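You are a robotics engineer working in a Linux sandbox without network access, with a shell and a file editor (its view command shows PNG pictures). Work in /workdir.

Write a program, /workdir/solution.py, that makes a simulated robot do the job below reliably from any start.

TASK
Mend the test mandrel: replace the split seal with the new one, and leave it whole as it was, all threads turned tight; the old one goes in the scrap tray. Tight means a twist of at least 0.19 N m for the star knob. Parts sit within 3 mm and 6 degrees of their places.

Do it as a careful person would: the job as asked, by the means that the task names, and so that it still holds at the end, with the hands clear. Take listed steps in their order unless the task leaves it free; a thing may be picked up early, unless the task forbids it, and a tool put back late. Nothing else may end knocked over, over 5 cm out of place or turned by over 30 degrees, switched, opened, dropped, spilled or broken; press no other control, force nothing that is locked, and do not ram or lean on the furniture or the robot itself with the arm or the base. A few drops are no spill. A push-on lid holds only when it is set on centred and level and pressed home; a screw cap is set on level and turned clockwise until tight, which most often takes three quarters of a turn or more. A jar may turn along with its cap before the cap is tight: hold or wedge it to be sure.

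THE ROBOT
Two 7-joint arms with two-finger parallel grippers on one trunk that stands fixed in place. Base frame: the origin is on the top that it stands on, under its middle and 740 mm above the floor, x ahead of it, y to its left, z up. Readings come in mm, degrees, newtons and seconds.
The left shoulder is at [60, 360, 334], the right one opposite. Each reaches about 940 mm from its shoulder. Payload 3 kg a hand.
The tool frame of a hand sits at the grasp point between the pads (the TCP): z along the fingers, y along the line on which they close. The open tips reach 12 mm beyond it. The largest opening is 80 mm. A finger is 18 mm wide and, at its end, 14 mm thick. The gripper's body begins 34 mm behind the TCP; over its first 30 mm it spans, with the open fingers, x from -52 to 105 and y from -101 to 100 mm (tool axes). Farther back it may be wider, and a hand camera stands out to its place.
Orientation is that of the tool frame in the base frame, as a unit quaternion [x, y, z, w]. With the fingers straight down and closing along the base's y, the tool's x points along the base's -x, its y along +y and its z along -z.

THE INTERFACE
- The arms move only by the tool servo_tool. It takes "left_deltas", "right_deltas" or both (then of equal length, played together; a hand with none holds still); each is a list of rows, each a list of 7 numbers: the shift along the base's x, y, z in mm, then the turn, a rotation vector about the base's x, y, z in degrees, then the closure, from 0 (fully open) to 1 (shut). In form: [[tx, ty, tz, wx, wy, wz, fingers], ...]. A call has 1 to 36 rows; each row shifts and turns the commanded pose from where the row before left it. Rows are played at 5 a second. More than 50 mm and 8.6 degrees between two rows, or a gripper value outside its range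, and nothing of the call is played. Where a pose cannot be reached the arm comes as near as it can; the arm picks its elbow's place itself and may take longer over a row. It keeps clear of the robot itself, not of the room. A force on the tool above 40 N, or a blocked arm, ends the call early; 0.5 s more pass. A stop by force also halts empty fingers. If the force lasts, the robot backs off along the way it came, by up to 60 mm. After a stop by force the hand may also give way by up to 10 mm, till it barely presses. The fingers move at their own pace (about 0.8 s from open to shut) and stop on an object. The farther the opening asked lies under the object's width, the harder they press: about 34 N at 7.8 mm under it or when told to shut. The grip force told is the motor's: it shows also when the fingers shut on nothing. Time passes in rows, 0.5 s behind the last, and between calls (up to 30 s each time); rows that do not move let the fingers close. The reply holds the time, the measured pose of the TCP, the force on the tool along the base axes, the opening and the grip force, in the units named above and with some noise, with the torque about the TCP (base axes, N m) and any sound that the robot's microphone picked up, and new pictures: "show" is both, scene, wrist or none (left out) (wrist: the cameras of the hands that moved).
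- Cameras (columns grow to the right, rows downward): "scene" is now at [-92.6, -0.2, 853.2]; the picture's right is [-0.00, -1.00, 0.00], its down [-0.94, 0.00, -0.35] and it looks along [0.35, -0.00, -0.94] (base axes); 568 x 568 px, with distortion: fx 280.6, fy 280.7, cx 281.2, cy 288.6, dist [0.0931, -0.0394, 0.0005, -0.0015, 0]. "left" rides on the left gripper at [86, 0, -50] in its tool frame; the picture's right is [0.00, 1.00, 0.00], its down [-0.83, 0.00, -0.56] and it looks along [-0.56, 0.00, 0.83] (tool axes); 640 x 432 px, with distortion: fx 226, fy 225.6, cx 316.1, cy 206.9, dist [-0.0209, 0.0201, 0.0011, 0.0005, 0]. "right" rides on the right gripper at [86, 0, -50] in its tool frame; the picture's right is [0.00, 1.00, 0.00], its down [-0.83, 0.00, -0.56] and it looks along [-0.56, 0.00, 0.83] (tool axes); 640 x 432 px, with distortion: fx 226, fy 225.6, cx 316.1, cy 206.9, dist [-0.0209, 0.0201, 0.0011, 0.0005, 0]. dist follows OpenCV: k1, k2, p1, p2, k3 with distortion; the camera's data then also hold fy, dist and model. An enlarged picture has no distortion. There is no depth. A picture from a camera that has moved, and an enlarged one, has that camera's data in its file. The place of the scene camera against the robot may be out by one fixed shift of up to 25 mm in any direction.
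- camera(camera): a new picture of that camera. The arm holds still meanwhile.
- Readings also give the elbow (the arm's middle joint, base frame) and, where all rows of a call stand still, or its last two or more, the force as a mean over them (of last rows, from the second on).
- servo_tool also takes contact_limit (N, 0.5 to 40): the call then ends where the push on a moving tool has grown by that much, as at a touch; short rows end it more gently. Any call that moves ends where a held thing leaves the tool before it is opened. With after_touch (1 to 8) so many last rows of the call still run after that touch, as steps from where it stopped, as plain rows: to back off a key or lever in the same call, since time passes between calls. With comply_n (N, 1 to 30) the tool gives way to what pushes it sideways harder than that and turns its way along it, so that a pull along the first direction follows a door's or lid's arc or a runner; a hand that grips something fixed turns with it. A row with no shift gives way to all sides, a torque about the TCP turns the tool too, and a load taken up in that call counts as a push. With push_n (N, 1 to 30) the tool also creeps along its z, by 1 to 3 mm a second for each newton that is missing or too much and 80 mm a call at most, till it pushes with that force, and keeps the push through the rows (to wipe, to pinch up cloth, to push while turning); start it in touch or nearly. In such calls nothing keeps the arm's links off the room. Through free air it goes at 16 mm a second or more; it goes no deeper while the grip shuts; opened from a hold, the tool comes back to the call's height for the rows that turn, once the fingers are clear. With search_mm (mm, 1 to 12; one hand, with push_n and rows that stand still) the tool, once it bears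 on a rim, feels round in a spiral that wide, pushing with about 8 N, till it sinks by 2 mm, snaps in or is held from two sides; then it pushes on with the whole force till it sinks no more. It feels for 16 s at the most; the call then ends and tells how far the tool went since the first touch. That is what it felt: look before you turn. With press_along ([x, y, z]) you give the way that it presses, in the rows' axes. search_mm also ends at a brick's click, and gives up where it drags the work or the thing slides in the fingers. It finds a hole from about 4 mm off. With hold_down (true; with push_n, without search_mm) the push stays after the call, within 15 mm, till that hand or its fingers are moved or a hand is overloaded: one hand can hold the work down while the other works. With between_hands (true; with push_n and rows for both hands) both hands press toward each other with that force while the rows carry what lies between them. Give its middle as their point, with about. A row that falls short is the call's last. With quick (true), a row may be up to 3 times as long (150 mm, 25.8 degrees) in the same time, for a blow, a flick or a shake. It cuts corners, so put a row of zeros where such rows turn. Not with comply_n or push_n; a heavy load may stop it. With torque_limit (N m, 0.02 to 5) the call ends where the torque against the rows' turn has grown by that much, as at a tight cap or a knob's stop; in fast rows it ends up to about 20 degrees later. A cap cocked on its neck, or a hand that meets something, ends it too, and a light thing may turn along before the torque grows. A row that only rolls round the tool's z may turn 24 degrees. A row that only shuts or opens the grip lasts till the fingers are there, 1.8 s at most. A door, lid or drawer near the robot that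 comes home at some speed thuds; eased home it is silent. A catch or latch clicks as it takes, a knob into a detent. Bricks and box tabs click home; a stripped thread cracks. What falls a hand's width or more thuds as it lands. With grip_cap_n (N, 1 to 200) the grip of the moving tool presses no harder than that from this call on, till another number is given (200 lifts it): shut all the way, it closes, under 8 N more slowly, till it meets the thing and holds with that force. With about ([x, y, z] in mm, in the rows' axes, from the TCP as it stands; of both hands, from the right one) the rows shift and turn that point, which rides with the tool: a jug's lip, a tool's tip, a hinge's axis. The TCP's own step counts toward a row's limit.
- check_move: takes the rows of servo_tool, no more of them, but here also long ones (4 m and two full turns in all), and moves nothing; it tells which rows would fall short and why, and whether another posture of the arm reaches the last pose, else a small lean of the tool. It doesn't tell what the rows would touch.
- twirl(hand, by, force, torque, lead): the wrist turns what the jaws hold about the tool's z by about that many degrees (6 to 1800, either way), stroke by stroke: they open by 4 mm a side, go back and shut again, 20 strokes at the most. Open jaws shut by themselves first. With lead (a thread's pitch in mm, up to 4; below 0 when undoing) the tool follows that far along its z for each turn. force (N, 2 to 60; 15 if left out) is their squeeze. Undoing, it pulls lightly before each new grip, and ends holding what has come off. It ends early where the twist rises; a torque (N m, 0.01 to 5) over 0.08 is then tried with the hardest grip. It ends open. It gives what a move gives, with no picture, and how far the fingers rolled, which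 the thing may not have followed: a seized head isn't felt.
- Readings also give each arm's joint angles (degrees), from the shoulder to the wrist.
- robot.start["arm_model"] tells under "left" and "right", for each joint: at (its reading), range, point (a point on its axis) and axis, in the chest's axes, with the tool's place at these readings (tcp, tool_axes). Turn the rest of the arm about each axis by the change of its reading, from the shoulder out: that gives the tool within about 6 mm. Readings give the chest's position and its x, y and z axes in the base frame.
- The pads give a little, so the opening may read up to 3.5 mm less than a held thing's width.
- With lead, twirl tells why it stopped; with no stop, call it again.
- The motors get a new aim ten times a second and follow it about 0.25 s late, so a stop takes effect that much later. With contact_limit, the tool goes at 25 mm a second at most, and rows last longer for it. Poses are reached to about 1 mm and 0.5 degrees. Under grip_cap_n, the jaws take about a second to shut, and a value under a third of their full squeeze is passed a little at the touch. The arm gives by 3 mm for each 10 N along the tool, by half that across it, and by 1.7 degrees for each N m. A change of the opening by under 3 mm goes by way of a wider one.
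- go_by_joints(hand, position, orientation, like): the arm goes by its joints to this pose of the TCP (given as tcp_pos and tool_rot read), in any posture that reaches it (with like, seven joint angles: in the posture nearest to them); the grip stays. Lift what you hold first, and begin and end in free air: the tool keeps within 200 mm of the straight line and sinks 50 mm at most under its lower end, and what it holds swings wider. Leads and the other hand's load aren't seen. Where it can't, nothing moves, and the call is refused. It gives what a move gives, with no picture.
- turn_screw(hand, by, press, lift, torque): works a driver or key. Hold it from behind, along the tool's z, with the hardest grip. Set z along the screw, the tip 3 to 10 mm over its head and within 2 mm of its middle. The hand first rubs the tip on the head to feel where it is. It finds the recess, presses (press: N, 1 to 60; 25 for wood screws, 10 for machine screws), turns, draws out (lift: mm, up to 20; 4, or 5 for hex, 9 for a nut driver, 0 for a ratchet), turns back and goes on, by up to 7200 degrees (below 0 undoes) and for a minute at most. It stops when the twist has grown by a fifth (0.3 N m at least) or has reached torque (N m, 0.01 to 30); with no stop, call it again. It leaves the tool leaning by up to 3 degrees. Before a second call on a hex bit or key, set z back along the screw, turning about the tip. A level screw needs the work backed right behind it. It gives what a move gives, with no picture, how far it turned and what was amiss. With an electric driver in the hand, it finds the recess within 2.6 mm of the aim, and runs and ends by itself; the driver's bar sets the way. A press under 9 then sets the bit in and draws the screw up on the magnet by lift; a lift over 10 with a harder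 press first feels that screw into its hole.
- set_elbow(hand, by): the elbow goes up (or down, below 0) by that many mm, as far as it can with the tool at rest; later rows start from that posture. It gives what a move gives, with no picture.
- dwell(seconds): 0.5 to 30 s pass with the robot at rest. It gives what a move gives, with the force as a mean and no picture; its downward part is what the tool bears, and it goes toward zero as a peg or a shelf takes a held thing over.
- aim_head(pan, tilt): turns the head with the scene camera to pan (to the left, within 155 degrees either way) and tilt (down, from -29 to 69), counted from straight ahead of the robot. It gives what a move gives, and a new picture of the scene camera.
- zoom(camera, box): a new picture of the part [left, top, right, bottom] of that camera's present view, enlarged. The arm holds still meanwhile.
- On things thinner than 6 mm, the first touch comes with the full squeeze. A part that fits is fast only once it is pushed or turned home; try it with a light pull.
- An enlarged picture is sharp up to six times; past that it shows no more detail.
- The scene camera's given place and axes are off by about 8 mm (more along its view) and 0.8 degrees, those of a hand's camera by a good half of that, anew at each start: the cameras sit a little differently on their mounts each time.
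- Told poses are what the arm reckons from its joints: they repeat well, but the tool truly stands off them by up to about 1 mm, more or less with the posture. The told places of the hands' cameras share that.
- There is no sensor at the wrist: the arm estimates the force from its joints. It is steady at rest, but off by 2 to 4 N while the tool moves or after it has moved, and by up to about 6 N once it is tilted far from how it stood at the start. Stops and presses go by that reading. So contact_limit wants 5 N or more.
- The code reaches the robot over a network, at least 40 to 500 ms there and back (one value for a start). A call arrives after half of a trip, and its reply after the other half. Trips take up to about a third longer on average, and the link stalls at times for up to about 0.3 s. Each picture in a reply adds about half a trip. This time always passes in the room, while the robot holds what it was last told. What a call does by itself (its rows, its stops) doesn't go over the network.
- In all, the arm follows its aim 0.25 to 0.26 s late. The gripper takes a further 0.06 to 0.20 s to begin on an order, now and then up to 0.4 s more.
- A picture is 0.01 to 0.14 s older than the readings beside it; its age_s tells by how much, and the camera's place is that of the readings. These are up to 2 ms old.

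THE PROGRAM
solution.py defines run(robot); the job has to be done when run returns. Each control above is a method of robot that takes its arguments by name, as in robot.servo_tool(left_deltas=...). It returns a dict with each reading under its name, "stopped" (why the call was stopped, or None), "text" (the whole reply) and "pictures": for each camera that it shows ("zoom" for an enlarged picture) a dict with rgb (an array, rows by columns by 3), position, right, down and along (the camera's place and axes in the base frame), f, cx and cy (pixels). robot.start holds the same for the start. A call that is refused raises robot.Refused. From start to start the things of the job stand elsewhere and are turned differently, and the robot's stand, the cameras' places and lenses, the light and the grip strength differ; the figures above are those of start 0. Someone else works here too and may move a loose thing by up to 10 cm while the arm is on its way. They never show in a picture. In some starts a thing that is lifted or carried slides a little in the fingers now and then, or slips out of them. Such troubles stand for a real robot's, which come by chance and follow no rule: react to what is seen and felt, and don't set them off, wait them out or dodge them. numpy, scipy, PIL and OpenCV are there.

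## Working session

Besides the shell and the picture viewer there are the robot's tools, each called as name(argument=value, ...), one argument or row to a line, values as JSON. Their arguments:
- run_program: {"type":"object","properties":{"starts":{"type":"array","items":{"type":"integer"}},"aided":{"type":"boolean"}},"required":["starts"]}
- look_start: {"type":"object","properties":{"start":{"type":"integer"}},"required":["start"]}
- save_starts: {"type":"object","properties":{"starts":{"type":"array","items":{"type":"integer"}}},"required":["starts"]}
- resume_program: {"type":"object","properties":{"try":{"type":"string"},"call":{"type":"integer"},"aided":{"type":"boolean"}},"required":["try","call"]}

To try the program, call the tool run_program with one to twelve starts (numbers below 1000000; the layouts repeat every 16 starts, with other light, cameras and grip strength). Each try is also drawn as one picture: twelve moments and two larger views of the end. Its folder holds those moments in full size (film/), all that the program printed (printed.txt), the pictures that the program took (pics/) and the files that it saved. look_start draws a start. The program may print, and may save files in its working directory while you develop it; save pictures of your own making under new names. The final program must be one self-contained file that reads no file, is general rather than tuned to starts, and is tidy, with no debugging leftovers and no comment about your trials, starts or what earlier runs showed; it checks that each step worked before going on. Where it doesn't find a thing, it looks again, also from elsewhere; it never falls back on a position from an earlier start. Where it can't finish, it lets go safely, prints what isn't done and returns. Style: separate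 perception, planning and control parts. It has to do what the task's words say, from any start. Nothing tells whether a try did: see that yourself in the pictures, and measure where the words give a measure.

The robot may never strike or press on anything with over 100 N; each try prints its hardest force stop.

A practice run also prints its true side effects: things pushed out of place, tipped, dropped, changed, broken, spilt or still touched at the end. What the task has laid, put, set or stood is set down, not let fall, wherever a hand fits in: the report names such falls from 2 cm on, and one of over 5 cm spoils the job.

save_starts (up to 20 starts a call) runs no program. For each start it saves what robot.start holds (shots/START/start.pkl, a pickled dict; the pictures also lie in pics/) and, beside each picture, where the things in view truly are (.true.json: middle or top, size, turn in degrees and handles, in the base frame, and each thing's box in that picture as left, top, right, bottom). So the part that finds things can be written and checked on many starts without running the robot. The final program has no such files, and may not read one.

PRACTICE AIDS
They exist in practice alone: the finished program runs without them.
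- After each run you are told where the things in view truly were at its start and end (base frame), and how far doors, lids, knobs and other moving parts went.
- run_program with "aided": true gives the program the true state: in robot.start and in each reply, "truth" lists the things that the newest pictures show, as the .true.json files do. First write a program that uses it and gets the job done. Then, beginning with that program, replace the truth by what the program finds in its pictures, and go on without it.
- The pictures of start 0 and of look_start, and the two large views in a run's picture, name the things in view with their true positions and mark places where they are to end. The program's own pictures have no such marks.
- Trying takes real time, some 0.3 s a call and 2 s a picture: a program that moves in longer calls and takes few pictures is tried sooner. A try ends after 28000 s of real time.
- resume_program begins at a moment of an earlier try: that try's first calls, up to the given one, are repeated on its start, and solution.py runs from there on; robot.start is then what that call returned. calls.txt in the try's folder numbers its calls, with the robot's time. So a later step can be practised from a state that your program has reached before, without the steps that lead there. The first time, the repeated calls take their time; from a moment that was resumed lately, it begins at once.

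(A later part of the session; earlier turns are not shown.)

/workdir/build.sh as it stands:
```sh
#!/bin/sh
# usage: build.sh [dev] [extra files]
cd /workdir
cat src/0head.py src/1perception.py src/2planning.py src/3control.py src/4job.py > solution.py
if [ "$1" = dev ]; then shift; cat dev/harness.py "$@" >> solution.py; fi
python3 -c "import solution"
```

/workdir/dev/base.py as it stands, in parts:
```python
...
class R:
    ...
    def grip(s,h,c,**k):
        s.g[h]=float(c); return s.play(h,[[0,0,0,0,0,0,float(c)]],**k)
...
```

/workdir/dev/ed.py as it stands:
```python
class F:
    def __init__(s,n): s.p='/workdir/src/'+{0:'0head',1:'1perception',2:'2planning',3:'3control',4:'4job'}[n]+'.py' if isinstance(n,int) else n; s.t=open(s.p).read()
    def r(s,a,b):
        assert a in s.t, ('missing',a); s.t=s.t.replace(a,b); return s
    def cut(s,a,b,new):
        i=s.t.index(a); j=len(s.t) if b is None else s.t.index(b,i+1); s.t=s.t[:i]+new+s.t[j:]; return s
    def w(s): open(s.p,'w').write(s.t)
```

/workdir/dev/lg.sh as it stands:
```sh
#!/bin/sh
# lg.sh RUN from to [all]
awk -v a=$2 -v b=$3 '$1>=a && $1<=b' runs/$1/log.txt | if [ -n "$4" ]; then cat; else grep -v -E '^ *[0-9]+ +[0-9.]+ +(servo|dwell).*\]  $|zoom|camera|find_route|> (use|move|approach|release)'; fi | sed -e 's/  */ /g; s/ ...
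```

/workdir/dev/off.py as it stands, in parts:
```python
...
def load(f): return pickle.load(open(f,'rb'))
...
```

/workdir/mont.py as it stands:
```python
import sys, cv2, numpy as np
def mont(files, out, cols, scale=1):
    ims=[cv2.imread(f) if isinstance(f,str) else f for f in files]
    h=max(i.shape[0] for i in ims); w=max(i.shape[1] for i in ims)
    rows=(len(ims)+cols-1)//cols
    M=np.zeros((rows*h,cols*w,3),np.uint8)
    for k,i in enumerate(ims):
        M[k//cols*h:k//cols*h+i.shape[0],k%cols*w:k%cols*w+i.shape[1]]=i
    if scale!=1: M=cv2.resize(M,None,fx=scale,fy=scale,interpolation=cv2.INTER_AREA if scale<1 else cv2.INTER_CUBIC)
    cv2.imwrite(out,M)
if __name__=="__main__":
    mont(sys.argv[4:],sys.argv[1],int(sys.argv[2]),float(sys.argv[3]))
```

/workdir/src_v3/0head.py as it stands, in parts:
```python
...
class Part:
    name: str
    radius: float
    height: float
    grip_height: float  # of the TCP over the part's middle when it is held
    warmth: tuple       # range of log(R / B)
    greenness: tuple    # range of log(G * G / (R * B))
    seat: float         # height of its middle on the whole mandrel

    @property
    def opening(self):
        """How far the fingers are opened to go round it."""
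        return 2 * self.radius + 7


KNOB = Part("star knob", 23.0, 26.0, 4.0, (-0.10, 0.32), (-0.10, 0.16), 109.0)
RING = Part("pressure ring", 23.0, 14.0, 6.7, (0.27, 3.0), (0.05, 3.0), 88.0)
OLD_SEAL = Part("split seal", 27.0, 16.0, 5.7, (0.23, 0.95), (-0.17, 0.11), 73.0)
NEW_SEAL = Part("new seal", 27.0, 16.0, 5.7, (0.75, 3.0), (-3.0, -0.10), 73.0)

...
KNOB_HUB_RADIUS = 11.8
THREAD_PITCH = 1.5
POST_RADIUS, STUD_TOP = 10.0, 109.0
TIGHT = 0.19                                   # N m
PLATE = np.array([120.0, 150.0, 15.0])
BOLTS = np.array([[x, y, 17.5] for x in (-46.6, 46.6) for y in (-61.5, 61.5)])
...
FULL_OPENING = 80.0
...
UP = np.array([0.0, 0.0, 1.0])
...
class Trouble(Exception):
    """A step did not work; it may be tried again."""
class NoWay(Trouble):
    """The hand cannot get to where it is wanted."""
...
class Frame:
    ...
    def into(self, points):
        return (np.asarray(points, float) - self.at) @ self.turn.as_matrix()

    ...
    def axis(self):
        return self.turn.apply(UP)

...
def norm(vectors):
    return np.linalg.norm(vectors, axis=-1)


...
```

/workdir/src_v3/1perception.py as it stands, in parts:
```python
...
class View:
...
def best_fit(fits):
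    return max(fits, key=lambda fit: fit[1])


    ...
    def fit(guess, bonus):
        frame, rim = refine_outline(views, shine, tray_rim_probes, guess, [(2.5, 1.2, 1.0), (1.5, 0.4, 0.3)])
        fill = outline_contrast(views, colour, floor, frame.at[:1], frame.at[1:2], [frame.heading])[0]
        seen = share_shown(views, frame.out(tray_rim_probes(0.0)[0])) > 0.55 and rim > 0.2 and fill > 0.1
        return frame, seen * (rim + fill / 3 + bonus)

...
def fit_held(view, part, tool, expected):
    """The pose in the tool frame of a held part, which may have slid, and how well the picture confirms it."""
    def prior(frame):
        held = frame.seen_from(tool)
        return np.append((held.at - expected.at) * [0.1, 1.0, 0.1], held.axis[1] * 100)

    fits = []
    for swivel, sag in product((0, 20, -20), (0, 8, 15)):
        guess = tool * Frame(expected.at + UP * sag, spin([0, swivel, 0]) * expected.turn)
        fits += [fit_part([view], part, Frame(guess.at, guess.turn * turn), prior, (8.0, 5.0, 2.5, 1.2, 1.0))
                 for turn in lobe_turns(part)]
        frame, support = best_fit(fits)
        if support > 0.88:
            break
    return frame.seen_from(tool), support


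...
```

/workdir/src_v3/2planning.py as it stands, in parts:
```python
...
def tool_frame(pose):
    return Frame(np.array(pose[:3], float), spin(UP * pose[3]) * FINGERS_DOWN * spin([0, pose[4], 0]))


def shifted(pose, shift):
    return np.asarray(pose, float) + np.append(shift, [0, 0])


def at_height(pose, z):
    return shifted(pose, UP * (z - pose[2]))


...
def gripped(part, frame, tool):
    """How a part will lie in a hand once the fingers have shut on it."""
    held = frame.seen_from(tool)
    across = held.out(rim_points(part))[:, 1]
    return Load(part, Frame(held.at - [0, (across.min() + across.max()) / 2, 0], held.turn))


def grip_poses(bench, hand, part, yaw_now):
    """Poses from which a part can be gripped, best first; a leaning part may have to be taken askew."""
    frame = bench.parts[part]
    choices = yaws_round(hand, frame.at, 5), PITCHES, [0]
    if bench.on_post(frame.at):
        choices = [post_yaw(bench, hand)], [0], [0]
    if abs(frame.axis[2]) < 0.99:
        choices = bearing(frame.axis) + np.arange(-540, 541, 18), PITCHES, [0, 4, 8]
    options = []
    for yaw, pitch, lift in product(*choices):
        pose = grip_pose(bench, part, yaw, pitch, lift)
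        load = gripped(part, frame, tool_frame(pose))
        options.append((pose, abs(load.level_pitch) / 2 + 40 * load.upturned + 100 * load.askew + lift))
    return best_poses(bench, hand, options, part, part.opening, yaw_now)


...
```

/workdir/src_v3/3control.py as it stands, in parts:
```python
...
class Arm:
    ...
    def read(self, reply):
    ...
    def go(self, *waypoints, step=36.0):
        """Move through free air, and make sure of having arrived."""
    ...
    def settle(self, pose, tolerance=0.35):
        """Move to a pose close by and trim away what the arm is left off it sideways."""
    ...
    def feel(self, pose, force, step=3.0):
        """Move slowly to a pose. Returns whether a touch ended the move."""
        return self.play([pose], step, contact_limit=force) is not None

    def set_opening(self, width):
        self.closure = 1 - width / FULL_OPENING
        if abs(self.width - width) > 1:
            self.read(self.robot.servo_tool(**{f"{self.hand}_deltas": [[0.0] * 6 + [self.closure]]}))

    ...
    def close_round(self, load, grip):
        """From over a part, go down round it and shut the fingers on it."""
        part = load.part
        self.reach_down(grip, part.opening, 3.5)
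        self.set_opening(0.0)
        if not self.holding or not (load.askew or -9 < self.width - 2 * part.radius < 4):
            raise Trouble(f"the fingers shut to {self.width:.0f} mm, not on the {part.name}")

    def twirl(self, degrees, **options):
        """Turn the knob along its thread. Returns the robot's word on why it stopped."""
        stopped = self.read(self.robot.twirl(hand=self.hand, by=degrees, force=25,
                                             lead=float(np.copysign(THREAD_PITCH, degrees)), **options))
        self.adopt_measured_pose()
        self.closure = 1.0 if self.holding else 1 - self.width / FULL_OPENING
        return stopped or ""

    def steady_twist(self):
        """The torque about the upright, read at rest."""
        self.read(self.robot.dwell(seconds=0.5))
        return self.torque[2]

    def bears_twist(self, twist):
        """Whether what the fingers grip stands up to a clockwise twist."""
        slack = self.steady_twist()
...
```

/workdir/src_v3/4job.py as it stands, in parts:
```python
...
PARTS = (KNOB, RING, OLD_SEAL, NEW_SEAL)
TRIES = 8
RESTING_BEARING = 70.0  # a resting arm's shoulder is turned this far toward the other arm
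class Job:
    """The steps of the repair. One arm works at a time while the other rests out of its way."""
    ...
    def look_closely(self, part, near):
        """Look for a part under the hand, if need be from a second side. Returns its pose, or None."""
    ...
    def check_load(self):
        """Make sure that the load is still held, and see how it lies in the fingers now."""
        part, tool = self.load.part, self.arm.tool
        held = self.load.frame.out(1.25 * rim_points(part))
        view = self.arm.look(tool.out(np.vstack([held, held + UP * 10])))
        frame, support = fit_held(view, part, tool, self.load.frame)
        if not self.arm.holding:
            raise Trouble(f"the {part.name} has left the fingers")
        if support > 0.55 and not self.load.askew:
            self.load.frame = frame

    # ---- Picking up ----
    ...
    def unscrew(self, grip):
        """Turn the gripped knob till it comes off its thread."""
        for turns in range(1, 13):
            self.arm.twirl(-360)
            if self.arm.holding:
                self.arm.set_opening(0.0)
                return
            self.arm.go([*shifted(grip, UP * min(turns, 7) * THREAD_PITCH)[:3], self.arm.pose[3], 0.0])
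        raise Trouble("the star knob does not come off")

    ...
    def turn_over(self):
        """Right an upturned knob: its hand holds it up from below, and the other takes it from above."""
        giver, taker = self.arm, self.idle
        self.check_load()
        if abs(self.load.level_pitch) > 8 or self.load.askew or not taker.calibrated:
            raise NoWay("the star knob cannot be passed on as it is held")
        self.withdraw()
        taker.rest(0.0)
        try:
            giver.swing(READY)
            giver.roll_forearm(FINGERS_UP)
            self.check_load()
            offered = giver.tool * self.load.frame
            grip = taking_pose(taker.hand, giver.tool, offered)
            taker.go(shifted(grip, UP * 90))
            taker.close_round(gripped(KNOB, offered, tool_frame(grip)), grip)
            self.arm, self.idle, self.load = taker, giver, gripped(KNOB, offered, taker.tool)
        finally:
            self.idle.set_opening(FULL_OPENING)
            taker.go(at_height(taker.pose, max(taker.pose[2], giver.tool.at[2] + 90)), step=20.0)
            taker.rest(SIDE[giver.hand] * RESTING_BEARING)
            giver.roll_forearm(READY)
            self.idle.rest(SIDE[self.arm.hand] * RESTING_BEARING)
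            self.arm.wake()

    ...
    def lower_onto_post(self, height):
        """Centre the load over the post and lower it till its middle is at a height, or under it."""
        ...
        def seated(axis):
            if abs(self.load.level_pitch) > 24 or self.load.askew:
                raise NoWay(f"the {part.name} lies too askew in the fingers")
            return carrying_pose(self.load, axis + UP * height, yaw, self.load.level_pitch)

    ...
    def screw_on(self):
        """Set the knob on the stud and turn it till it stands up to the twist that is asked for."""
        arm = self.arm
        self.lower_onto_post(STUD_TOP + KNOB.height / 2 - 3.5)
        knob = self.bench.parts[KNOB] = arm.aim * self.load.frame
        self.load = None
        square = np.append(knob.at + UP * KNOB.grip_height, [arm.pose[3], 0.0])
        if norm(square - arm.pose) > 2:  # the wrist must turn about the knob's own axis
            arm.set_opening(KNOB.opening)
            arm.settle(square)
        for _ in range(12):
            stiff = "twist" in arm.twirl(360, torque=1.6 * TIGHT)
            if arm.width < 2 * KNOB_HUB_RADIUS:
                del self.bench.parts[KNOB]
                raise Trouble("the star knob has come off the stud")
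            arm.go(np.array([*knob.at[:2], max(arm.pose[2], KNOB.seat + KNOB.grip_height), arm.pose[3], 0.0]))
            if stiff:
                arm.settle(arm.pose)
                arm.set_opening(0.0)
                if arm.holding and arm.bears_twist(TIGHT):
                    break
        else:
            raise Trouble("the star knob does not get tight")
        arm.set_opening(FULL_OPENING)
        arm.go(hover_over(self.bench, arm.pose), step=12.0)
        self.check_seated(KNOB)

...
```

View /workdir/pics/m.png

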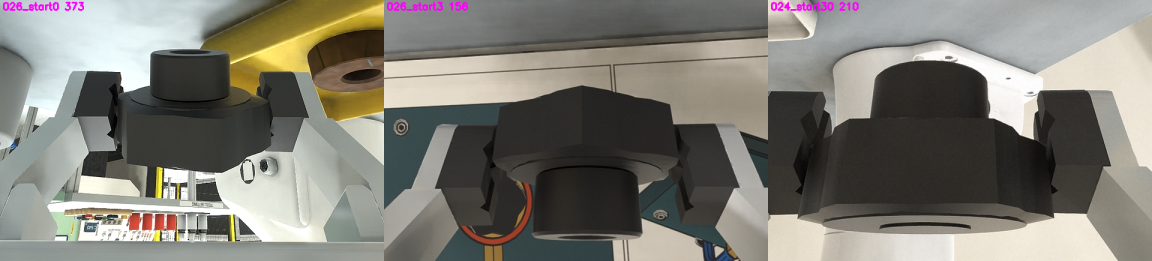

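```bash
cd /workdir && W=330 dev/lg.sh 026_start10 22 66 all | grep -v -E "find_(tray|leaflet|part)|zoom|camera" | sed 's/ q \[[^]]*\]//; s/{.by.: -360[^}]*}//' | head -60
```

```text
 22 38.3 > move (star knob, method)
 22 38.3 > pick (star knob, [194.6 29.8 109. ])
 22 38.3 > use (right)
 22 38.3 > approach (star knob, function, 53.00)
 23 38.3 = find_route (([194.6 29.8 113. 120.9 0. ])) ([194.6 29.8 113. 120.9 0. ], ([300. 170. 400. 0. 34.], [194.6 29.8 145. 120.9 0. ], [194.6 29.8 145. 120.9 0. ])) 
 24 46.4 servo r 18 [194.6 32.1 145.5] [120.9 0.2 0.1] F [1.9 -0.2 0.2] Tz 0.09 w 79.9 0.1 
 25 47.4 servo r 1 [194.8 32.2 145.7] [120.7 0.1 0.2] F [1.9 0. -0.4] Tz 0.02 w 79.9 0.0 
 26 47.4 = fit_on_post (star knob) (<[194. 30.3 108.7] tilt 0.0 head 30>, 1.00) TRUE [195.0, 30.0, 109.0] tilt 0
 26 47.4 = approach (star knob, function, 53.00) [194. 30.3 112.7 120.9 0. ] TRUE [195.0, 30.0, 109.0] tilt 0
 27 49.7 servo r 1 [194.8 32.2 145.7] [120.7 0.1 0.2] F [2. -0.1 -0.5] Tz 0.02 w 53.1 0.1 
 28 50.7 servo r 1 [193.8 32.5 136.2] [120.7 0.1 0.2] F [-0.3 -0.4 -0.1] Tz 0.06 w 53.1 0.2 
 29 51.8 servo r 1 [194.5 31.6 136.4] [120.7 0.1 0.2] F [-0.3 -0.1 0.3] Tz 0.03 w 53.1 0.1 
 30 52.8 servo r 1 [194.6 30.5 136.4] [120.7 0.1 0.2] F [-0.2 -0.5 0.3] Tz 0.09 w 53.1 0.1 
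 31 55.2 servo r 8 {'cl': 8} [194.2 30. 113.1] [120.7 0.1 0.2] F [-0.1 -0.6 0.6] Tz 0.17 w 53.1 0.1 
 32 57.1 servo r 1 [194.9 30.3 113.2] [120.7 0.2 0.1] F [4.5 -1.3 3.5] Tz 0.15 w 45.4 42.9 
 32 57.1 > unscrew ([194. 30.3 112.7 120.9 0. ])
 33 102.6 twirl r 0  [194.7 30.7 114.9] [120.3 0.1 0.1] F [1.5 -1.1 1.1] Tz -0.05 w 68.6 0.0 ['fingers rolled: -360.0']
 34 103.7 servo r 1 [193.6 30.6 113.9] [120.3 0.1 0.1] F [1.6 -1.5 1.1] Tz -0.13 w 68.6 0.1 
 35 129.9 twirl r 0  [195.1 30.1 115.6] [-59.7 -0.1 0.2] F [-0.1 -0.7 -0.3] Tz 0.01 w 69.6 0.0 ['fingers rolled: -360.0']
 36 130.9 servo r 1 [193.9 30.3 115.5] [-59.7 -0.3 0.2] F [0.2 -0.3 -0.1] Tz -0.05 w 69.6 0.1 
 37 166.0 twirl r 0  [195. 30.2 116.9] [-59.9 0.1 -0.2] F [-0.5 1. 0.7] Tz -0.03 w 68.6 0.0 ['fingers rolled: -360.0']
 38 167.1 servo r 1 [194. 30.1 117.4] [-59.9 0.1 -0.2] F [0.6 1. 0.2] Tz 0.04 w 68.6 0.0 
 39 201.7 twirl r 0  [195.3 29.9 118.7] [-59.7 0.3 -0. ] F [-0.3 -0.6 0.5] Tz 0.01 w 69.6 0.0 ['fingers rolled: -360.0']
 40 202.7 servo r 1 [194. 29.7 118.6] [-59.6 0.2 0. ] F [0.1 -0.7 0.5] Tz 0.06 w 69.6 0.0 
 41 237.2 twirl r 0  [196.6 29. 121.1] [-58.7 0.2 -0.8] F [-0.4 -0.5 0.3] Tz 0.09 w 69.6 0.1 ['fingers rolled: -360.0']
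 42 238.2 servo r 1 [194.2 30.2 120. ] [-58.7 0.3 -0.2] F [0.8 -1.2 0.4] Tz 0.05 w 69.6 0.0 
 43 254.8 twirl r 0  [194.9 27.4 122.2] [-98.1 0.1 -0.7] F [-1.3 -0.5 0.3] Tz 0.11 w 45.5 24.1 the force on the tool passed its limit at 44 N (the readings are from after the stop); the commanded pose is now the measured one ['fingers rolled: -134.0']
 44 255.8 servo r 1 [194.9 27.3 121.9] [-97.9 0.1 -0.3] F [-1. -0.8 -0.5] Tz 0.11 w 45.4 42.1 
 45 257.0 servo r 7 {'cl': 22} [194.8 27.2 121.8] [-97.9 0.2 -0. ] F [0.1 -9.5 15.5] Tz 0.05 w 45.2 41.9 stopped in row 2 (right hand): the force on the tool passed its limit at 40 N (the readings are from after the stop); the commanded pose is now the measured one 
 45 257.0 > release ()
 46 259.1 servo r 1 [194.9 27.2 121.7] [-98.1 0.2 -0.3] F [0.1 -0.2 -1. ] Tz 0.04 w 53.2 0.0 
 47 260.5 servo r 3 [194. 27.6 153.7] [-98.1 0.3 -0.3] F [0.4 -0.7 -0.4] Tz 0.09 w 53.2 0.0 
 48 261.9 servo r 1 [194.2 27.6 153.6] [-98.1 0.2 -0.3] F [0. -1. -0.1] Tz 0.12 w 79.9 0.1 
 48 261.9 ! pick the star knob did not come along
 48 261.9 ! move the star knob did not come along
 48 261.9 > back_off ()
 49 263.3 dwell r 0 {'seconds': 0.5} [194.2 27.6 153.7] [-98.1 0.2 -0.3] F [0.1 -0.9 -0.2] Tz 0.13 w 79.9 0.0 
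 49 263.3 > move (star knob, method)
 51 268.6 servo r 21 [194.6 29.5 165.3] [120.6 0.1 -0.3] F [0.2 -0.9 0.5] Tz -0.09 w 79.9 0.0 
 52 268.6 = fit_on_post (star knob) (<[193.7 30.9 116.2] tilt 0.0 head -15>, 0.85) TRUE [195.0, 30.0, 117.0] tilt 0
 52 268.6 > pick (star knob, [194.6 29.8 109. ])
 52 268.6 > use (right)
 52 268.6 > approach (star knob, function, 53.00)
 53 268.6 = find_route (([193.7 30.9 120.2 120.9 0. ])) ([193.7 30.9 120.2 120.9 0. ], ([194.6 29.8 165. 120.9 0. ], [193.7 30.9 152.2 120.9 0. ], [193.7 30.9 152.2 120.9 0. ])) 
 54 270.9 servo r 2 [193.9 31. 152.7] [120.6 0.1 -0.3] F [0. -0.4 0.8] Tz 0.05 w 79.9 0.0 
 55 271.9 servo r 1 [193.7 30.9 152.7] [120.7 0.1 -0.3] F [-0.1 -0.5 0.8] Tz 0.05 w 79.9 0.1 
 56 271.9 = fit_on_post (star knob) (<[194. 30.6 116.7] tilt 0.3 head 46>, 0.99) TRUE [195.0, 30.0, 117.0] tilt 0
 56 271.9 = approach (star knob, function, 53.00) [194. 30.6 120.7 120.9 0. ] TRUE [195.0, 30.0, 117.0] tilt 0
 57 274.3 servo r 1 [193.7 30.9 152.7] [120.7 0.1 -0.3] F [-0.1 -0.4 0.7] Tz 0.0 w 53.1 0.1 
 58 275.3 servo r 1 [193.8 29.7 145.3] [120.7 0.1 -0.2] F [1.6 0.2 1.5] Tz 0.07 w 53.1 0.1 
 59 276.4 servo r 1 [193.8 30.8 145.2] [120.7 0.1 -0.2] F [1.6 0. 1.1] Tz 0.06 w 53.1 0.0 
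 60 278.8 servo r 8 {'cl': 8} [194. 30.9 121.3] [120.7 0.1 -0.2] F [-0.2 -1.6 1.6] Tz 0.07 w 53.1 0.0 
 61 280.7 servo r 1 [194.5 31. 121.4] [120.7 -0. -0.3] F [0.7 1.7 0.7] Tz 0.04 w 44.0 42.7 
 61 280.7 > unscrew ([194. 30.6 120.7 120.9 0. ])
 62 301.2 twirl r 0  [195.7 30.4 127.3] [-108.6 0.1 -0.2] F [-0.2 -0.9 0.2] Tz -0.01 w 44.2 25.2 it has come off its thread and is still held ['fingers rolled: -250.0']
 63 302.2 servo r 1 [195.7 30.4 127.2] [-108.6 0.1 -0.2] F [-0.3 -0.8 0.1] Tz -0.04 w 44.0 42.3 
 64 304.4 servo r 7 {'cl': 22} [195.8 30.5 159.9] [-108.6 0.1 -0.3] F [0.6 -1.8 -0.7] Tz -0.05 w 44.0 42.5 
 64 304.4 > lay_down (function)
 65 304.4 = find_route (generator) ([180. 149.9 17.8 251.8 -0.3], ([195.7 30.4 159.3 251.4 0.1], [180.1 150.3 145. 251.8 -0.3], [180. 149.9 59.8 251.8 -0.3])) 
 65 304.4 INJECTED DROP star knob
```

```bash
cd /workdir && cat runs/02[0-6]*/log.txt | grep -E " twirl " | sed -E 's/.* q \[[^]]*\] *//; s/[0-9]+(\.[0-9]+)?/N/g' | cut -c1-230 | sort | uniq -c | sort -rn | head -20
```

```text
    178 ['fingers rolled: -N']
    161 ['fingers rolled: N']
     34 it has come off its thread and is still held ['fingers rolled: -N']
     29 the twist at the wrist rose to the torque asked for ['fingers rolled: N']
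     11 the jaws are shut, and hold nothing ['fingers rolled: N']
      4 it turns too hard, or the strokes slip, at about N N m ['fingers rolled: -N']
      2 the force on the tool passed its limit at N N (the readings are from after the stop); the commanded pose is now the measured one ['fingers rolled: -N']
      1 the grip shut on nothing ['heard: thud', 'fingers rolled: N']
      1 the force on the tool passed its limit at N N (the readings are from after the stop); the commanded pose is now the measured one ['fingers rolled: N']
```

```bash
cd /workdir && grep -E " twirl .*(passed its limit|too hard)" runs/0[12]*/log.txt | sed -E 's/ q \[[^]]*\]//; s/\(the readings.*one//; s/  */ /g' | cut -c1-260; W=300 dev/lg.sh 026_start10 66 125 all | grep -v -E "find_(tray|leaflet|part|route)|zoom|camera" | sed 's/ q \[[^]]*\]//; s/{.by.: -360[^}]*}//' | grep -E "twirl|fit_|!|> (pick|unscrew)"
```

```text
runs/024_start8/log.txt: 248 842.3 twirl r 0 {'by': 360, 'force': 25, 'lead': 1.5, 'torque': 0.30400000000000005} [195. -19.5 113. ] [96. -0.4 0.1] F [-1.3 -3.4 5. ] Tz -0.4 w 44.1 20.6 the force on the tool passed its limit at 40 N ['fingers rolled: 202.0']
runs/026_start10/log.txt: 43 254.8 twirl r 0 {'by': -360, 'force': 25, 'lead': -1.5} [194.9 27.4 122.2] [-98.1 0.1 -0.7] F [-1.3 -0.5 0.3] Tz 0.11 w 45.5 24.1 the force on the tool passed its limit at 44 N ['fingers rolled: -134.0']
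runs/026_start10/log.txt: 487 991.0 twirl r 0 {'by': -360, 'force': 25, 'lead': -1.5} [194.9 30.8 122.3] [104.7 0. 0. ] F [-0.3 -1.4 0.1] Tz 0.07 w 67.3 0.0 it turns too hard, or the strokes slip, at about 1.33 N m ['fingers rolled: -41.0']
runs/026_start10/log.txt: 489 1006.7 twirl r 0 {'by': -360, 'force': 25, 'lead': -1.5} [194.9 30.5 123.2] [125.6 -0.3 0. ] F [ 0.3 -0.6 1. ] Tz 0.14 w 69.2 0.0 it turns too hard, or the strokes slip, at about 1.43 N m ['fingers rolled: -22.0']
runs/026_start10/log.txt: 491 1022.0 twirl r 0 {'by': -360, 'force': 25, 'lead': -1.5} [194.5 30.3 124.6] [154.3 -0.1 0.1] F [-0.1 -1.2 -0.3] Tz 0.04 w 69.0 0.0 it turns too hard, or the strokes slip, at about 1.30 N m ['fingers rolled: -29.0']
runs/026_start10/log.txt: 493 1037.4 twirl r 0 {'by': -360, 'force': 25, 'lead': -1.5} [195.2 30.2 125.8] [-176.9 0. 0. ] F [-0.7 -0.9 -1.7] Tz 0.03 w 68.6 0.1 it turns too hard, or the strokes slip, at about 1.26 N m ['fingers rolled: -30.0']
runs/026_start10/log.txt: 495 1051.3 twirl r 0 {'by': -360, 'force': 25, 'lead': -1.5} [194.2 29.1 127.4] [-141.2 -0.1 0.3] F [ 1.3 -0.7 -1.5] Tz -0.22 w 44.8 41.4 the force on the tool passed its limit at 40 N ['fingers rolled: -30.0']
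 67 308.3 ! lay_down the right arm was stopped: DROP star knob
 67 308.3 ! move the right arm was stopped: DROP star knob
 80 336.6 = fit_on_post (star knob) (<[195. 32.6 109. ] tilt 0.0 head -7>, 0.14) TRUE [185.0, 184.0, 13.0] tilt 180
 83 341.5 = fit_on_post (star knob) (<[192.1 29.4 109. ] tilt 0.0 head 11>, 0.19) TRUE [185.0, 184.0, 13.0] tilt 180
 89 351.0 = fit_lying (star knob) (<[183.4 183.5 13. ] tilt 180.0 head 5>, 0.94) TRUE [185.0, 184.0, 13.0] tilt 180
 89 351.0 > pick (star knob, [194.6 29.8 109. ])
 115 412.7 = fit_lying (star knob) (<[185. 183.9 12.9] tilt 180.0 head 5>, 0.99) TRUE [185.0, 184.0, 13.0] tilt 180
 123 424.8 = fit_held (star knob) (<[-0.3 0.1 -0.2] tilt 0.5 head -167>, 0.88) world <[184.7 184.5 55.1] tilt 179.4 head 4> TRUE [185.0, 185.0, 56.0] tilt 180
```

```bash
cd /workdir && W=250 dev/lg.sh 026_start10 468 560 all | grep -v -E "find_(tray|leaflet|part|route)|zoom|camera" | sed 's/ q \[[^]]*\]//; s/{.by.: -*360[^}]*}//' | head -75; cat runs/026_start10/printed.txt; ls runs/026_start10 | grep -v pkl
```

```text
 468 943.1 servo r 8 {'cl': 8} [180.9 -88.1 16.9] [121.1 -0.1 -0.1] F [0.5 -0.4 -0.5] Tz -0.01 w 53.1 0.1 
 469 944.9 servo r 1 [180.7 -88.3 17. ] [121.1 -0.2 -0. ] F [0.2 -0.6 -0.8] Tz 0.02 w 44.1 43.0 
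 470 947.5 servo r 9 {'cl': 22} [181.4 -87.7 59.1] [121.1 -0.1 -0.1] F [0.6 -0.4 -1.2] Tz -0.02 w 44.1 43.2 
 470 947.5 > screw_on ()
 470 947.5 > lower_onto_post (118.50)
 471 947.5 INJECTED DROP star knob
 472 951.1 servo r 8 [194.2 31.3 155. ] [121.1 -0.2 0.1] F [0.3 -0.7 -1.4] Tz 0.04 w 52.1 0.0 
 473 952.5 servo r 1 [194.2 31.2 155. ] [121.1 -0.2 0.1] F [0.3 -0.4 -1.3] Tz 0.04 w 0.0 30.7 
 473 952.5 ! lower_onto_post the right arm was stopped: DROP star knob
 473 952.5 ! screw_on the right arm was stopped: DROP star knob
 473 952.5 ! move the right arm was stopped: DROP star knob
 473 952.5 > back_off ()
 474 953.8 dwell r 0 {'seconds': 0.5} [194.2 31.2 155. ] [121.1 -0.2 0.1] F [0. -0.7 -1. ] Tz 0.04 w 0.0 30.5 
 475 955.7 servo r 1 [194.2 31.2 155. ] [121.1 -0.2 0.1] F [0.4 -0.8 -1.3] Tz 0.04 w 79.5 0.1 
 475 955.7 > move (star knob, method)
 477 957.4 servo r 3 [195.9 30.1 165. ] [121. -0.4 0.1] F [-0.6 0.1 -0.9] Tz 0.0 w 79.5 0.0 
 478 957.4 = fit_on_post (star knob) (<[194.1 30.4 117.5] tilt 0.3 head 44>, 1.00) TRUE [195.0, 30.0, 118.0] tilt 0
 478 957.4 > pick (star knob, [195.1 30.2 109. ])
 478 957.4 > use (right)
 478 957.4 > approach (star knob, function, 53.00)
 480 960.0 servo r 2 [195.2 29.9 153. ] [121. -0.2 0.1] F [-0.7 0.2 0.8] Tz 0.05 w 79.5 0.0 
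 481 961.0 servo r 1 [195.2 30.1 153.3] [121.1 -0.2 0.1] F [-1.3 -0.1 0.1] Tz 0.02 w 79.5 0.1 
 482 961.0 = fit_on_post (star knob) (<[193.8 30.4 117.6] tilt 0.4 head -16>, 0.99) TRUE [195.0, 30.0, 118.0] tilt 0
 482 961.0 = approach (star knob, function, 53.00) [193.8 30.4 121.6 120.9 0. ] TRUE [195.0, 30.0, 118.0] tilt 0
 483 963.6 servo r 1 [195.1 30.1 153.3] [121.1 0.1 -0.3] F [-1.3 0.1 0.1] Tz 0.08 w 52.5 0.1 
 484 964.6 servo r 1 [194.4 30. 146.1] [121.1 0.1 -0.3] F [-0.6 -0.6 -0.1] Tz 0.02 w 52.5 0.1 
 485 967.2 servo r 9 {'cl': 8} [194.2 30.1 121.6] [121. 0.1 -0.3] F [-0.3 0.1 -0.2] Tz 0.17 w 52.5 0.0 
 486 969.1 servo r 1 [194.9 30.5 121.7] [120.9 -0. -0.3] F [-1.5 -1.2 4.2] Tz 0.08 w 44.1 43.0 
 486 969.1 > unscrew ([193.8 30.4 121.6 120.9 0. ])
 487 991.0 twirl r 0  [194.9 30.8 122.3] [104.7 0. 0. ] F [-0.3 -1.4 0.1] Tz 0.07 w 67.3 0.0 it turns too hard, or the strokes slip, at about 1.33 N m ['fingers rolled: -41.0']
 488 992.1 servo r 1 [193.8 30.9 123.5] [104.7 -0.1 0.1] F [0.5 -2.2 -0.2] Tz 0.01 w 67.3 0.1 
 489 1006.7 twirl r 0  [194.9 30.5 123.2] [125.6 -0.3 0. ] F [0.3 -0.6 1. ] Tz 0.14 w 69.2 0.0 it turns too hard, or the strokes slip, at about 1.43 N m ['fingers rolled: -22.0']
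 490 1007.7 servo r 1 [193.9 30.4 124.2] [125.6 -0.3 0. ] F [0.3 -0.9 0.8] Tz 0.13 w 69.2 0.1 
 491 1022.0 twirl r 0  [194.5 30.3 124.6] [154.3 -0.1 0.1] F [-0.1 -1.2 -0.3] Tz 0.04 w 69.0 0.0 it turns too hard, or the strokes slip, at about 1.30 N m ['fingers rolled: -29.0']
 492 1023.1 servo r 1 [194.8 30.5 126.1] [154.3 -0.1 0.1] F [0.3 -1.4 -0.5] Tz 0.04 w 69.0 0.0 
 493 1037.4 twirl r 0  [195.2 30.2 125.8] [-176.9 0. 0. ] F [-0.7 -0.9 -1.7] Tz 0.03 w 68.6 0.1 it turns too hard, or the strokes slip, at about 1.26 N m ['fingers rolled: -30.0']
 494 1038.4 servo r 1 [194. 30.1 128.1] [-176.9 0. 0. ] F [-0.4 -1.7 -1.6] Tz -0.03 w 68.6 0.0 
 495 1051.3 twirl r 0  [194.2 29.1 127.4] [-141.2 -0.1 0.3] F [1.3 -0.7 -1.5] Tz -0.22 w 44.8 41.4 the force on the tool passed its limit at 40 N (the readings are from after the stop)
 496 1052.4 servo r 1 [194.2 29.1 127.4] [-141.2 -0.1 0.3] F [0.8 -0.4 -1.4] Tz -0.18 w 44.8 41.7 
 497 1054.6 servo r 7 {'cl': 22} [194.5 29.6 159.8] [-141.2 -0.1 -0.4] F [1.4 -0.3 -0.5] Tz -0.01 w 44.8 41.5 
 497 1054.6 > screw_on ()
 497 1054.6 > lower_onto_post (118.50)
 499 1059.0 servo r 16 [195.2 28.9 155.2] [121.3 -0.2 -0.3] F [0.6 -1.2 0. ] Tz 0.12 w 44.8 41.0 
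 500 1059.0 = sight_axis () [194.7 29.9 0. ] 
 501 1059.0 = fit_held (star knob) (<[0.4 0.9 9.9] tilt 179.4 head -67>, 0.96) world <[194.7 28.2 145.3] tilt 0.7 head 8> TRUE [196.0, 28.0, 145.0] tilt 0
 502 1061.8 servo r 4 {'cl': 8} [195.2 29.8 136.5] [120.8 -0.2 -0.3] F [-0.1 -1.4 -1.2] Tz 0.09 w 44.8 40.7 
 503 1062.9 servo r 1 [195.2 29.8 136.5] [120.8 -0.2 -0.3] F [-0.1 -1.2 -0.7] Tz 0.07 w 44.8 41.8 
 504 1063.9 servo r 1 [195.4 31. 136.1] [120.8 -0.2 -0.3] F [-0.5 -1.3 -0.3] Tz 0.15 w 44.8 41.8 
 505 1065.0 servo r 1 [195.4 30.9 136.2] [120.8 -0.2 -0.3] F [-0.7 -1.1 -0.3] Tz 0.19 w 44.8 41.5 
 506 1067.6 servo r 9 {'cl': 7} [195.5 30.2 128.7] [120.8 -0.5 0.1] F [-0.3 -0.5 -0.3] Tz 0.14 w 44.7 41.2 
 507 1068.8 servo r 1 [195.6 30.1 128.6] [120.8 -0.5 0.1] F [0.6 -0.8 0.2] Tz 0.13 w 52.6 0.0 
 508 1069.9 servo r 1 [195.1 29.2 123.1] [120.8 -0.2 -0.3] F [-0.7 -1. -1. ] Tz 0.16 w 52.6 0.0 
 509 1070.9 servo r 1 [194.9 30.1 122.8] [120.9 -0.2 -0.3] F [0. -1.5 0.1] Tz 0.18 w 52.6 0.1 
 510 1101.8 twirl r 0  [195.1 30.2 120.7] [120.7 -0. -0.5] F [1.2 -0.7 0.1] Tz -0.01 w 67.9 0.1 ['fingers rolled: 360.0']
 511 1102.8 servo r 1 [195.2 30.2 120.7] [120.6 -0.3 -0.1] F [0.8 -0.8 0.4] Tz 0.11 w 67.9 0.0 
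 512 1134.6 twirl r 0  [194.9 30. 118.9] [120.3 -0.6 0.2] F [1. -1.6 0.2] Tz -0.18 w 67.9 0.1 ['fingers rolled: 360.0']
 513 1135.6 servo r 1 [194.9 30.1 118.9] [120.3 0.1 -0.1] F [0.6 -1.2 0.1] Tz -0.23 w 67.9 0.1 
 514 1166.8 twirl r 0  [195.3 29.6 117.2] [120.7 0.5 0.6] F [0.2 -0.1 -0.6] Tz 0.08 w 67.8 0.0 ['fingers rolled: 360.0']
 515 1167.8 servo r 1 [194.2 30.1 117. ] [120.5 -0.1 -0.1] F [0. 0. -0.4] Tz 0.08 w 67.8 0.0 
 516 1199.1 twirl r 0  [195.1 30.1 116.5] [120.3 -0.4 -0.7] F [0.6 -0.6 -0.3] Tz -0.03 w 67.6 0.0 ['fingers rolled: 360.0']
 517 1200.2 servo r 1 [195.2 30.2 116.4] [120.3 -0.3 0. ] F [1.3 -0.7 0.3] Tz 0.12 w 67.6 0.1 
 518 1231.1 twirl r 0  [195.1 30.2 114.4] [120.7 -0.2 -0.1] F [0.4 -1.7 0.1] Tz -0.04 w 67.3 0.2 ['fingers rolled: 360.0']
 519 1232.1 servo r 1 [195.1 30.2 114.4] [120.7 -0.2 -0.1] F [0.2 -1.6 0.1] Tz -0.02 w 67.3 0.0 
 520 1263.3 twirl r 0  [195.2 30.2 113.2] [120.4 -0.4 -0.4] F [-0.1 -1.3 -0.8] Tz -0.05 w 67.2 0.0 ['fingers rolled: 360.0']
 521 1264.4 servo r 1 [195.2 30.3 113.1] [120.4 -0.1 -0.1] F [0.3 -1.5 -0.4] Tz -0.02 w 67.2 0.0 
 522 1279.5 twirl r 0  [194.3 30.7 112.8] [140.2 0. 0.1] F [0.7 -1.3 0.2] Tz -0.05 w 67.3 0.0 the twist at the wrist rose to the torque asked for ['fingers 
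 523 1280.5 servo r 1 [195.4 29.5 112.7] [140.2 0. 0.1] F [1. 0. -0.1] Tz 0.02 w 67.3 0.1 
 524 1281.5 servo r 1 [195.3 29.5 112.7] [140.2 0. 0.1] F [0.9 0.3 0. ] Tz 0.03 w 67.3 0.1 
 525 1282.6 servo r 1 [195.3 29.5 112.7] [140.2 0. 0.1] F [0.9 0.1 -0.3] Tz 0.07 w 67.3 0.0 
 526 1283.6 servo r 1 [194.2 29.6 112.8] [140.2 0. 0.1] F [0.9 -0.7 -0.9] Tz 0.08 w 67.3 0.0 
 527 1284.6 servo r 1 [194.2 29.6 112.8] [140.2 0. 0.1] F [1. -0.8 -0.2] Tz 0.1 w 67.3 0.1 
 528 1285.7 servo r 1 [195. 30.3 112.6] [140.2 -0.1 0.1] F [0.8 -1. -0.1] Tz 0.15 w 67.3 0.2 
 529 1287.6 servo r 1 [194.9 30.2 112.6] [140.2 -0.1 0.1] F [1. 1. 0.6] Tz 0.2 w 45.1 42.7 
 530 1288.9 dwell r 0 {'seconds': 0.5} [194.9 30.2 112.6] [140.2 -0.1 0.1] F [1.2 1.8 0.6] Tz 0.11 w 45.1 42.7 
 531 1290.0 servo r 1 [194.9 30.2 112.6] [139. -0. 0.3] F [0. -1.7 3. ] Tz -0.04 w 45.1 43.1 
Trouble: the star knob did not come along.
Trouble: the right arm was stopped: DROP star knob.
Trouble: the right arm was stopped: DROP pressure ring.
Trouble: the left arm was stopped: DROP split seal.
Trouble: the fingers met something on their way down.
Trouble: the right arm was stopped: DROP star knob.
The mandrel is mended.
calls 543 t 1304.8 real 1213
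calls.txt
film
film.png
log.txt
pics
printed.txt
solution.py
```

```bash
cd /workdir && python3 dev/mkresume.py 026_start10 63 1 && cat > dev/x1.py <<'E'
def _x(self):
    arm=self.arm; yaw=arm.pose[3]; m=self.bench.mandrel.at
    for mode,h in (('pull',132),('pull',150),('inout',140),('pull',128)):
        arm.settle(np.array([m[0]+.3,m[1]+.3,h,yaw,0])); arm.set_opening(53.); arm.go(at_height(arm.pose,153))
        f=self.look_closely(KNOB,m+UP*118)
        print(mode,h,f.at,f.tilt)
        g=np.array([*f.at[:2],f.at[2]+4,yaw,0]); arm.close_round(gripped(KNOB,f,tool_frame(g)),g)
        if mode=='pull':
            t=arm.feel(shifted(g,UP*8),8,step=0.7); print('  touched',t,arm.tool.at,arm.force,arm.width)
            if not t: continue
        print('  ',arm.twirl(60),arm.tool.at); print('  ',arm.twirl(-360),arm.tool.at)
        if not arm.holding: return
        arm.set_opening(0.0); arm.feel(shifted(arm.pose,UP*8),10,step=1)
Job.steps=lambda self:[('x',lambda:_x(self))]
TRIES=1
E
./build.sh dev dev/res.py dev/x1.py
```

```text
(no output)
```

resume_program(
  try="026_start10",
  call=63,
  aided=true,
)

```text
start 10: the program ran to its end; ended at 408 s after 50 calls; force stops 2, the hardest at 44 N; side effects: tm knob is still touched; picture: runs/027_start10/film.png
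truly, at the start (base frame, mm): seal middle [240.0, 307.0, 12.0], turned -93.0 degrees; pressure ring middle [195.0, 30.0, 88.0], turned -90.0 degrees; star knob middle [195.0, 30.0, 109.0], turned -90.0 degrees; split seal middle [195.0, 30.0, 73.0], turned -90.0 degrees; scrap top [195.0, -220.0, 4.0], turned -90.0 degrees; mandrel leaflet middle [393.0, -37.0, 133.0], turned -90.0 degrees; seal tray middle [266.0, 290.0, 11.0], turned -117.0 degrees
truly, at the end (base frame, mm): distance sleeve middle [195.0, 30.0, 45.0], turned -90.0 degrees; backing ring middle [195.0, 30.0, 60.0], turned -90.0 degrees; seal middle [240.0, 307.0, 12.0], turned -93.0 degrees; pressure ring middle [195.0, 30.0, 88.0], turned -90.0 degrees; star knob middle [296.0, -59.0, 399.0], turned 50.0 degrees; split seal middle [195.0, 30.0, 73.0], turned -90.0 degrees; scrap top [195.0, -220.0, 4.0], turned -90.0 degrees; mandrel leaflet middle [393.0, -37.0, 133.0], turned -90.0 degrees; scrap tray middle [195.0, -220.0, 11.0], turned -90.0 degrees
pull 132 [194.4  29.3 117.9] 0.5187566612348848
  touched False [193.6  28.6 130.5] [ 1.3 -1.2 -0.2] 44.0
pull 150 [194.4  29.3 117.9] 0.44827004977854046
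  touched True [194.9  29.4 122.5] [ 1.   0.1 -0.1] 44.0
    [194.3  30.  122.3]
   it has come off its thread and is still held [195.5  29.1 127.1]
inout 140 [194.5  29.2 118. ] 0.4362980387693396
    [195.2  30.9 121.6]
   it has come off its thread and is still held [195.3  30.5 126.8]
pull 128 [194.4  29.2 117.8] 0.5099887032134305
  touched False [194.1  29.  129.9] [-1.1 -1.8  0.1] 44.0
The mandrel is mended.
calls 50 t 407.6 real 123
```

```bash
cd /workdir && cat > /tmp/t.py <<'E'
import glob,re,numpy as np
np.set_printoptions(precision=2,suppress=True)
R=[]
for run in sorted(glob.glob('runs/02[1-6]_*')):
    try: L=open(run+'/log.txt').read().split('\n')
    except: continue
    num=lambda s:np.array([float(x) for x in re.findall(r'-?\d+\.?\d*',s)][:2])
    try:
        m=num([l for l in L if '> pick (star knob' in l][0].split('knob,')[1]); i=[k for k,l in enumerate(L) if '> unscrew' in l][0]
    except IndexError: continue
    g=num(L[i].split('unscrew')[1]); c=num(L[i-1].split('[')[1])
    tw=np.array([num(l.split('}')[1]) for l in L[i:i+12] if ' twirl' in l][:5])
    t=tw.mean(0); R.append(np.r_[m-t,g-t,c-t,tw.std(0)])
R=np.array(R); print(len(R)); print(R.mean(0)); print(R.std(0)); print(abs(R).max(0))
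E
python3 /tmp/t.py
```

```text
34
[ 0.31  0.12  0.11  0.13 -0.07  0.05  0.18  0.22]
[0.7  0.69 0.69 0.65 0.49 0.76 0.11 0.1 ]
[1.48 1.46 1.34 1.3  0.94 1.38 0.66 0.56]
```

```bash
cd /workdir && python3 - <<'E'
exec(open('dev/ed.py').read())
F(0).r('''    @property
    def askew(self):
        """Whether it leans toward one of the fingers, so that no pitch makes it level."""
        return abs(self.frame.axis[1]) > 0.2
''','''    @property
    def roll(self):
        """By how much it leans toward one of the fingers, which no pitch makes up for."""
        return float(np.degrees(np.arcsin(min(abs(self.frame.axis[1]), 1.0))))

    @property
    def askew(self):
        """Whether the fingers hold it by its edges rather than across its diameter."""
        return self.roll > 12
''').r('''POST_RADIUS, STUD_TOP = 10.0, 109.0
''','''POST_RADIUS, STUD_TOP = 10.0, 109.0
KNOB_ON_STUD = 118.5                           # the height of its middle where the thread begins
''').w()
F(1).r('''        return np.append((held.at - expected.at) * [0.1, 1.0, 0.1], held.axis[1] * 100)
''','''        return np.append((held.at - expected.at) * [0.1, 1.0, 0.1], (held.axis - expected.axis)[1] * 30)
''').r('''        frame, support = best_fit(fits)
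        if support > 0.88:''','''        frame, support = max(fits, key=lambda fit: fit[1] - norm(tool.into(fit[0].at) - expected.at) / 150)
        if support > 0.88:''').w()
F(2).r("40 * load.upturned + 100 * load.askew + lift","40 * load.upturned + min(8 * load.roll, 100) + lift").w()
F(3).r('''        self.closure = 1.0 if self.holding else 1 - self.width / FULL_OPENING
        return stopped or ""
''','''        self.closure = 1.0 if self.holding else 1 - self.width / FULL_OPENING
        if self.width < 2 * KNOB_HUB_RADIUS:
            raise Trouble("the star knob has left the fingers")
        return stopped or ""

    def square_up(self, point):
        """With the fingers open round the knob, bring the hand upright at a point."""
        self.set_opening(max(self.width, KNOB.opening))
        self.go(np.append(point, [self.pose[3], 0.0]))
''').w()
F(4).cut('''        for turns in range(1, 13):''','''        raise Trouble("the star knob does not come off")''','''        arm, highest = self.arm, KNOB_ON_STUD + KNOB.grip_height
        if grip[2] > highest - 1.5:  # it barely sits on the stud, and must find the thread to leave it
            arm.twirl(60)
        for turns in range(1, 13):
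            if "come off" in arm.twirl(-360):
                return arm.set_opening(0.0)
            centre = np.clip(arm.pose[:2], grip[:2] - 1, grip[:2] + 1)
            arm.square_up(np.append(centre, min(grip[2] + turns * THREAD_PITCH, highest)))
''').r("self.lower_onto_post(STUD_TOP + KNOB.height / 2 - 3.5)","self.lower_onto_post(KNOB_ON_STUD)").r('''            if arm.width < 2 * KNOB_HUB_RADIUS:
                del self.bench.parts[KNOB]
                raise Trouble("the star knob has come off the stud")
            arm.go(np.array([*knob.at[:2], max(arm.pose[2], KNOB.seat + KNOB.grip_height), arm.pose[3], 0.0]))
''','''            arm.square_up(np.append(knob.at[:2], max(arm.pose[2], KNOB.seat + KNOB.grip_height)))
''').r('''        """Make sure that the load is still held, and see how it lies in the fingers now."""''','''        """Make sure that the load is still held. Returns whether it is seen how it lies in the fingers now."""''').r('''        if support > 0.55 and not self.load.askew:
            self.load.frame = frame
''','''        seen = support > 0.66 and not self.load.askew
        if seen:
            self.load.frame = frame
        return seen
''').r("if abs(self.load.level_pitch) > 24 or self.load.askew:","if abs(self.load.level_pitch) > 24 or self.load.roll > 3.5:").r('''        self.check_load()
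        goal = seated(axis)
''','''        if not self.check_load():
            raise NoWay(f"it is not seen how the {part.name} lies in the fingers")
        goal = seated(axis)
''').r("TRIES = 8","TRIES = 10").w()
E
./build.sh && cat > /tmp/t.py <<'E'
exec(open('dev/off.py').read())
import os
for run in ('026_start5','026_start12'):
    n=[int(l.split()[0]) for l in open(f'runs/{run}/log.txt') if '= fit_lying (star' in l][-1]
    print(run,n,[l for l in open(f'runs/{run}/log.txt') if '= fit_lying (star' in l][-1])
E
python3 /tmp/t.py; grep -E "check " runs/026_start12/log.txt | sed -n '1,60p' | cut -c13-250 | sed -E 's/[0-9]+(\.[0-9]+)?/N/g' | sort | uniq -c | sort -rn | head
```

```text
026_start5 191  191  529.5 = fit_lying (star knob) (<[240.   49.7  28. ] tilt 0.0 head 14>, 0.89)  TRUE [240.0, 51.0, 29.0] tilt 0

026_start12 466  466  617.5 = fit_lying (star knob) (<[ 99.5 225.9  13. ] tilt 0.0 head -13>, 0.86)  TRUE [100.0, 222.0, 13.0] tilt 0

     12     check right hand would fall short: row N, N, N (row N: the arm would meet the robot's body; short by N mm and N degrees; no clear posture reaches the last pose from here)
     12     check right hand would fall short: row N, N (row N: the arm would meet the robot's body; short by N mm and N degrees; no clear posture reaches the last pose from here)
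      7     check right hand would fall short: row N, N (row N: the arm would meet the robot's body; short by N mm and N degrees; no clear posture reaches the last pose from here; it does with the tool turned by [N, N, N] degrees abo
      5     check right hand would fall short: row N, N (row N: the arm would meet the robot's body; short by N mm and N degrees; no clear posture reaches the last pose from here; it does with the tool turned by [N, N, N] degrees 
      4     check right hand would fall short: row N, N, N (row N: the arm would meet the robot's body; short by N mm and N degrees; no clear posture reaches the last pose from here; it does with the tool turned by [N, N, N] degrees 
      3     check right hand would fall short: row N, N, N (row N: the arm would meet the other arm; short by N mm and N degrees; no clear posture reaches the last pose from here; it does with the tool turned by [N, N, N] degrees ab
      3     check right hand would fall short: row N, N, N (row N: the arm would meet the other arm; short by N mm and N degrees; no clear posture reaches the last pose from here; it does with the tool turned by [N, N, N] degrees a
      2     check right hand would fall short: row N, N, N (row N: the arm would meet the robot's body; short by N mm and N degrees; no clear posture reaches the last pose from here; it does with the tool turned by [N, N, N] degrees ab
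      2     check right hand would fall short: row N, N, N (row N: the arm would meet the robot's body; short by N mm and N degrees; no clear posture reaches the last pose from here; it does with the tool turned by [N, N, N] degrees
      2     check right hand would fall short: row N, N, N (row N: the arm would meet the robot's body; short by N mm and N degrees; no clear posture reaches the last pose from here; it does with the tool turned by [N, N, N] degree
```

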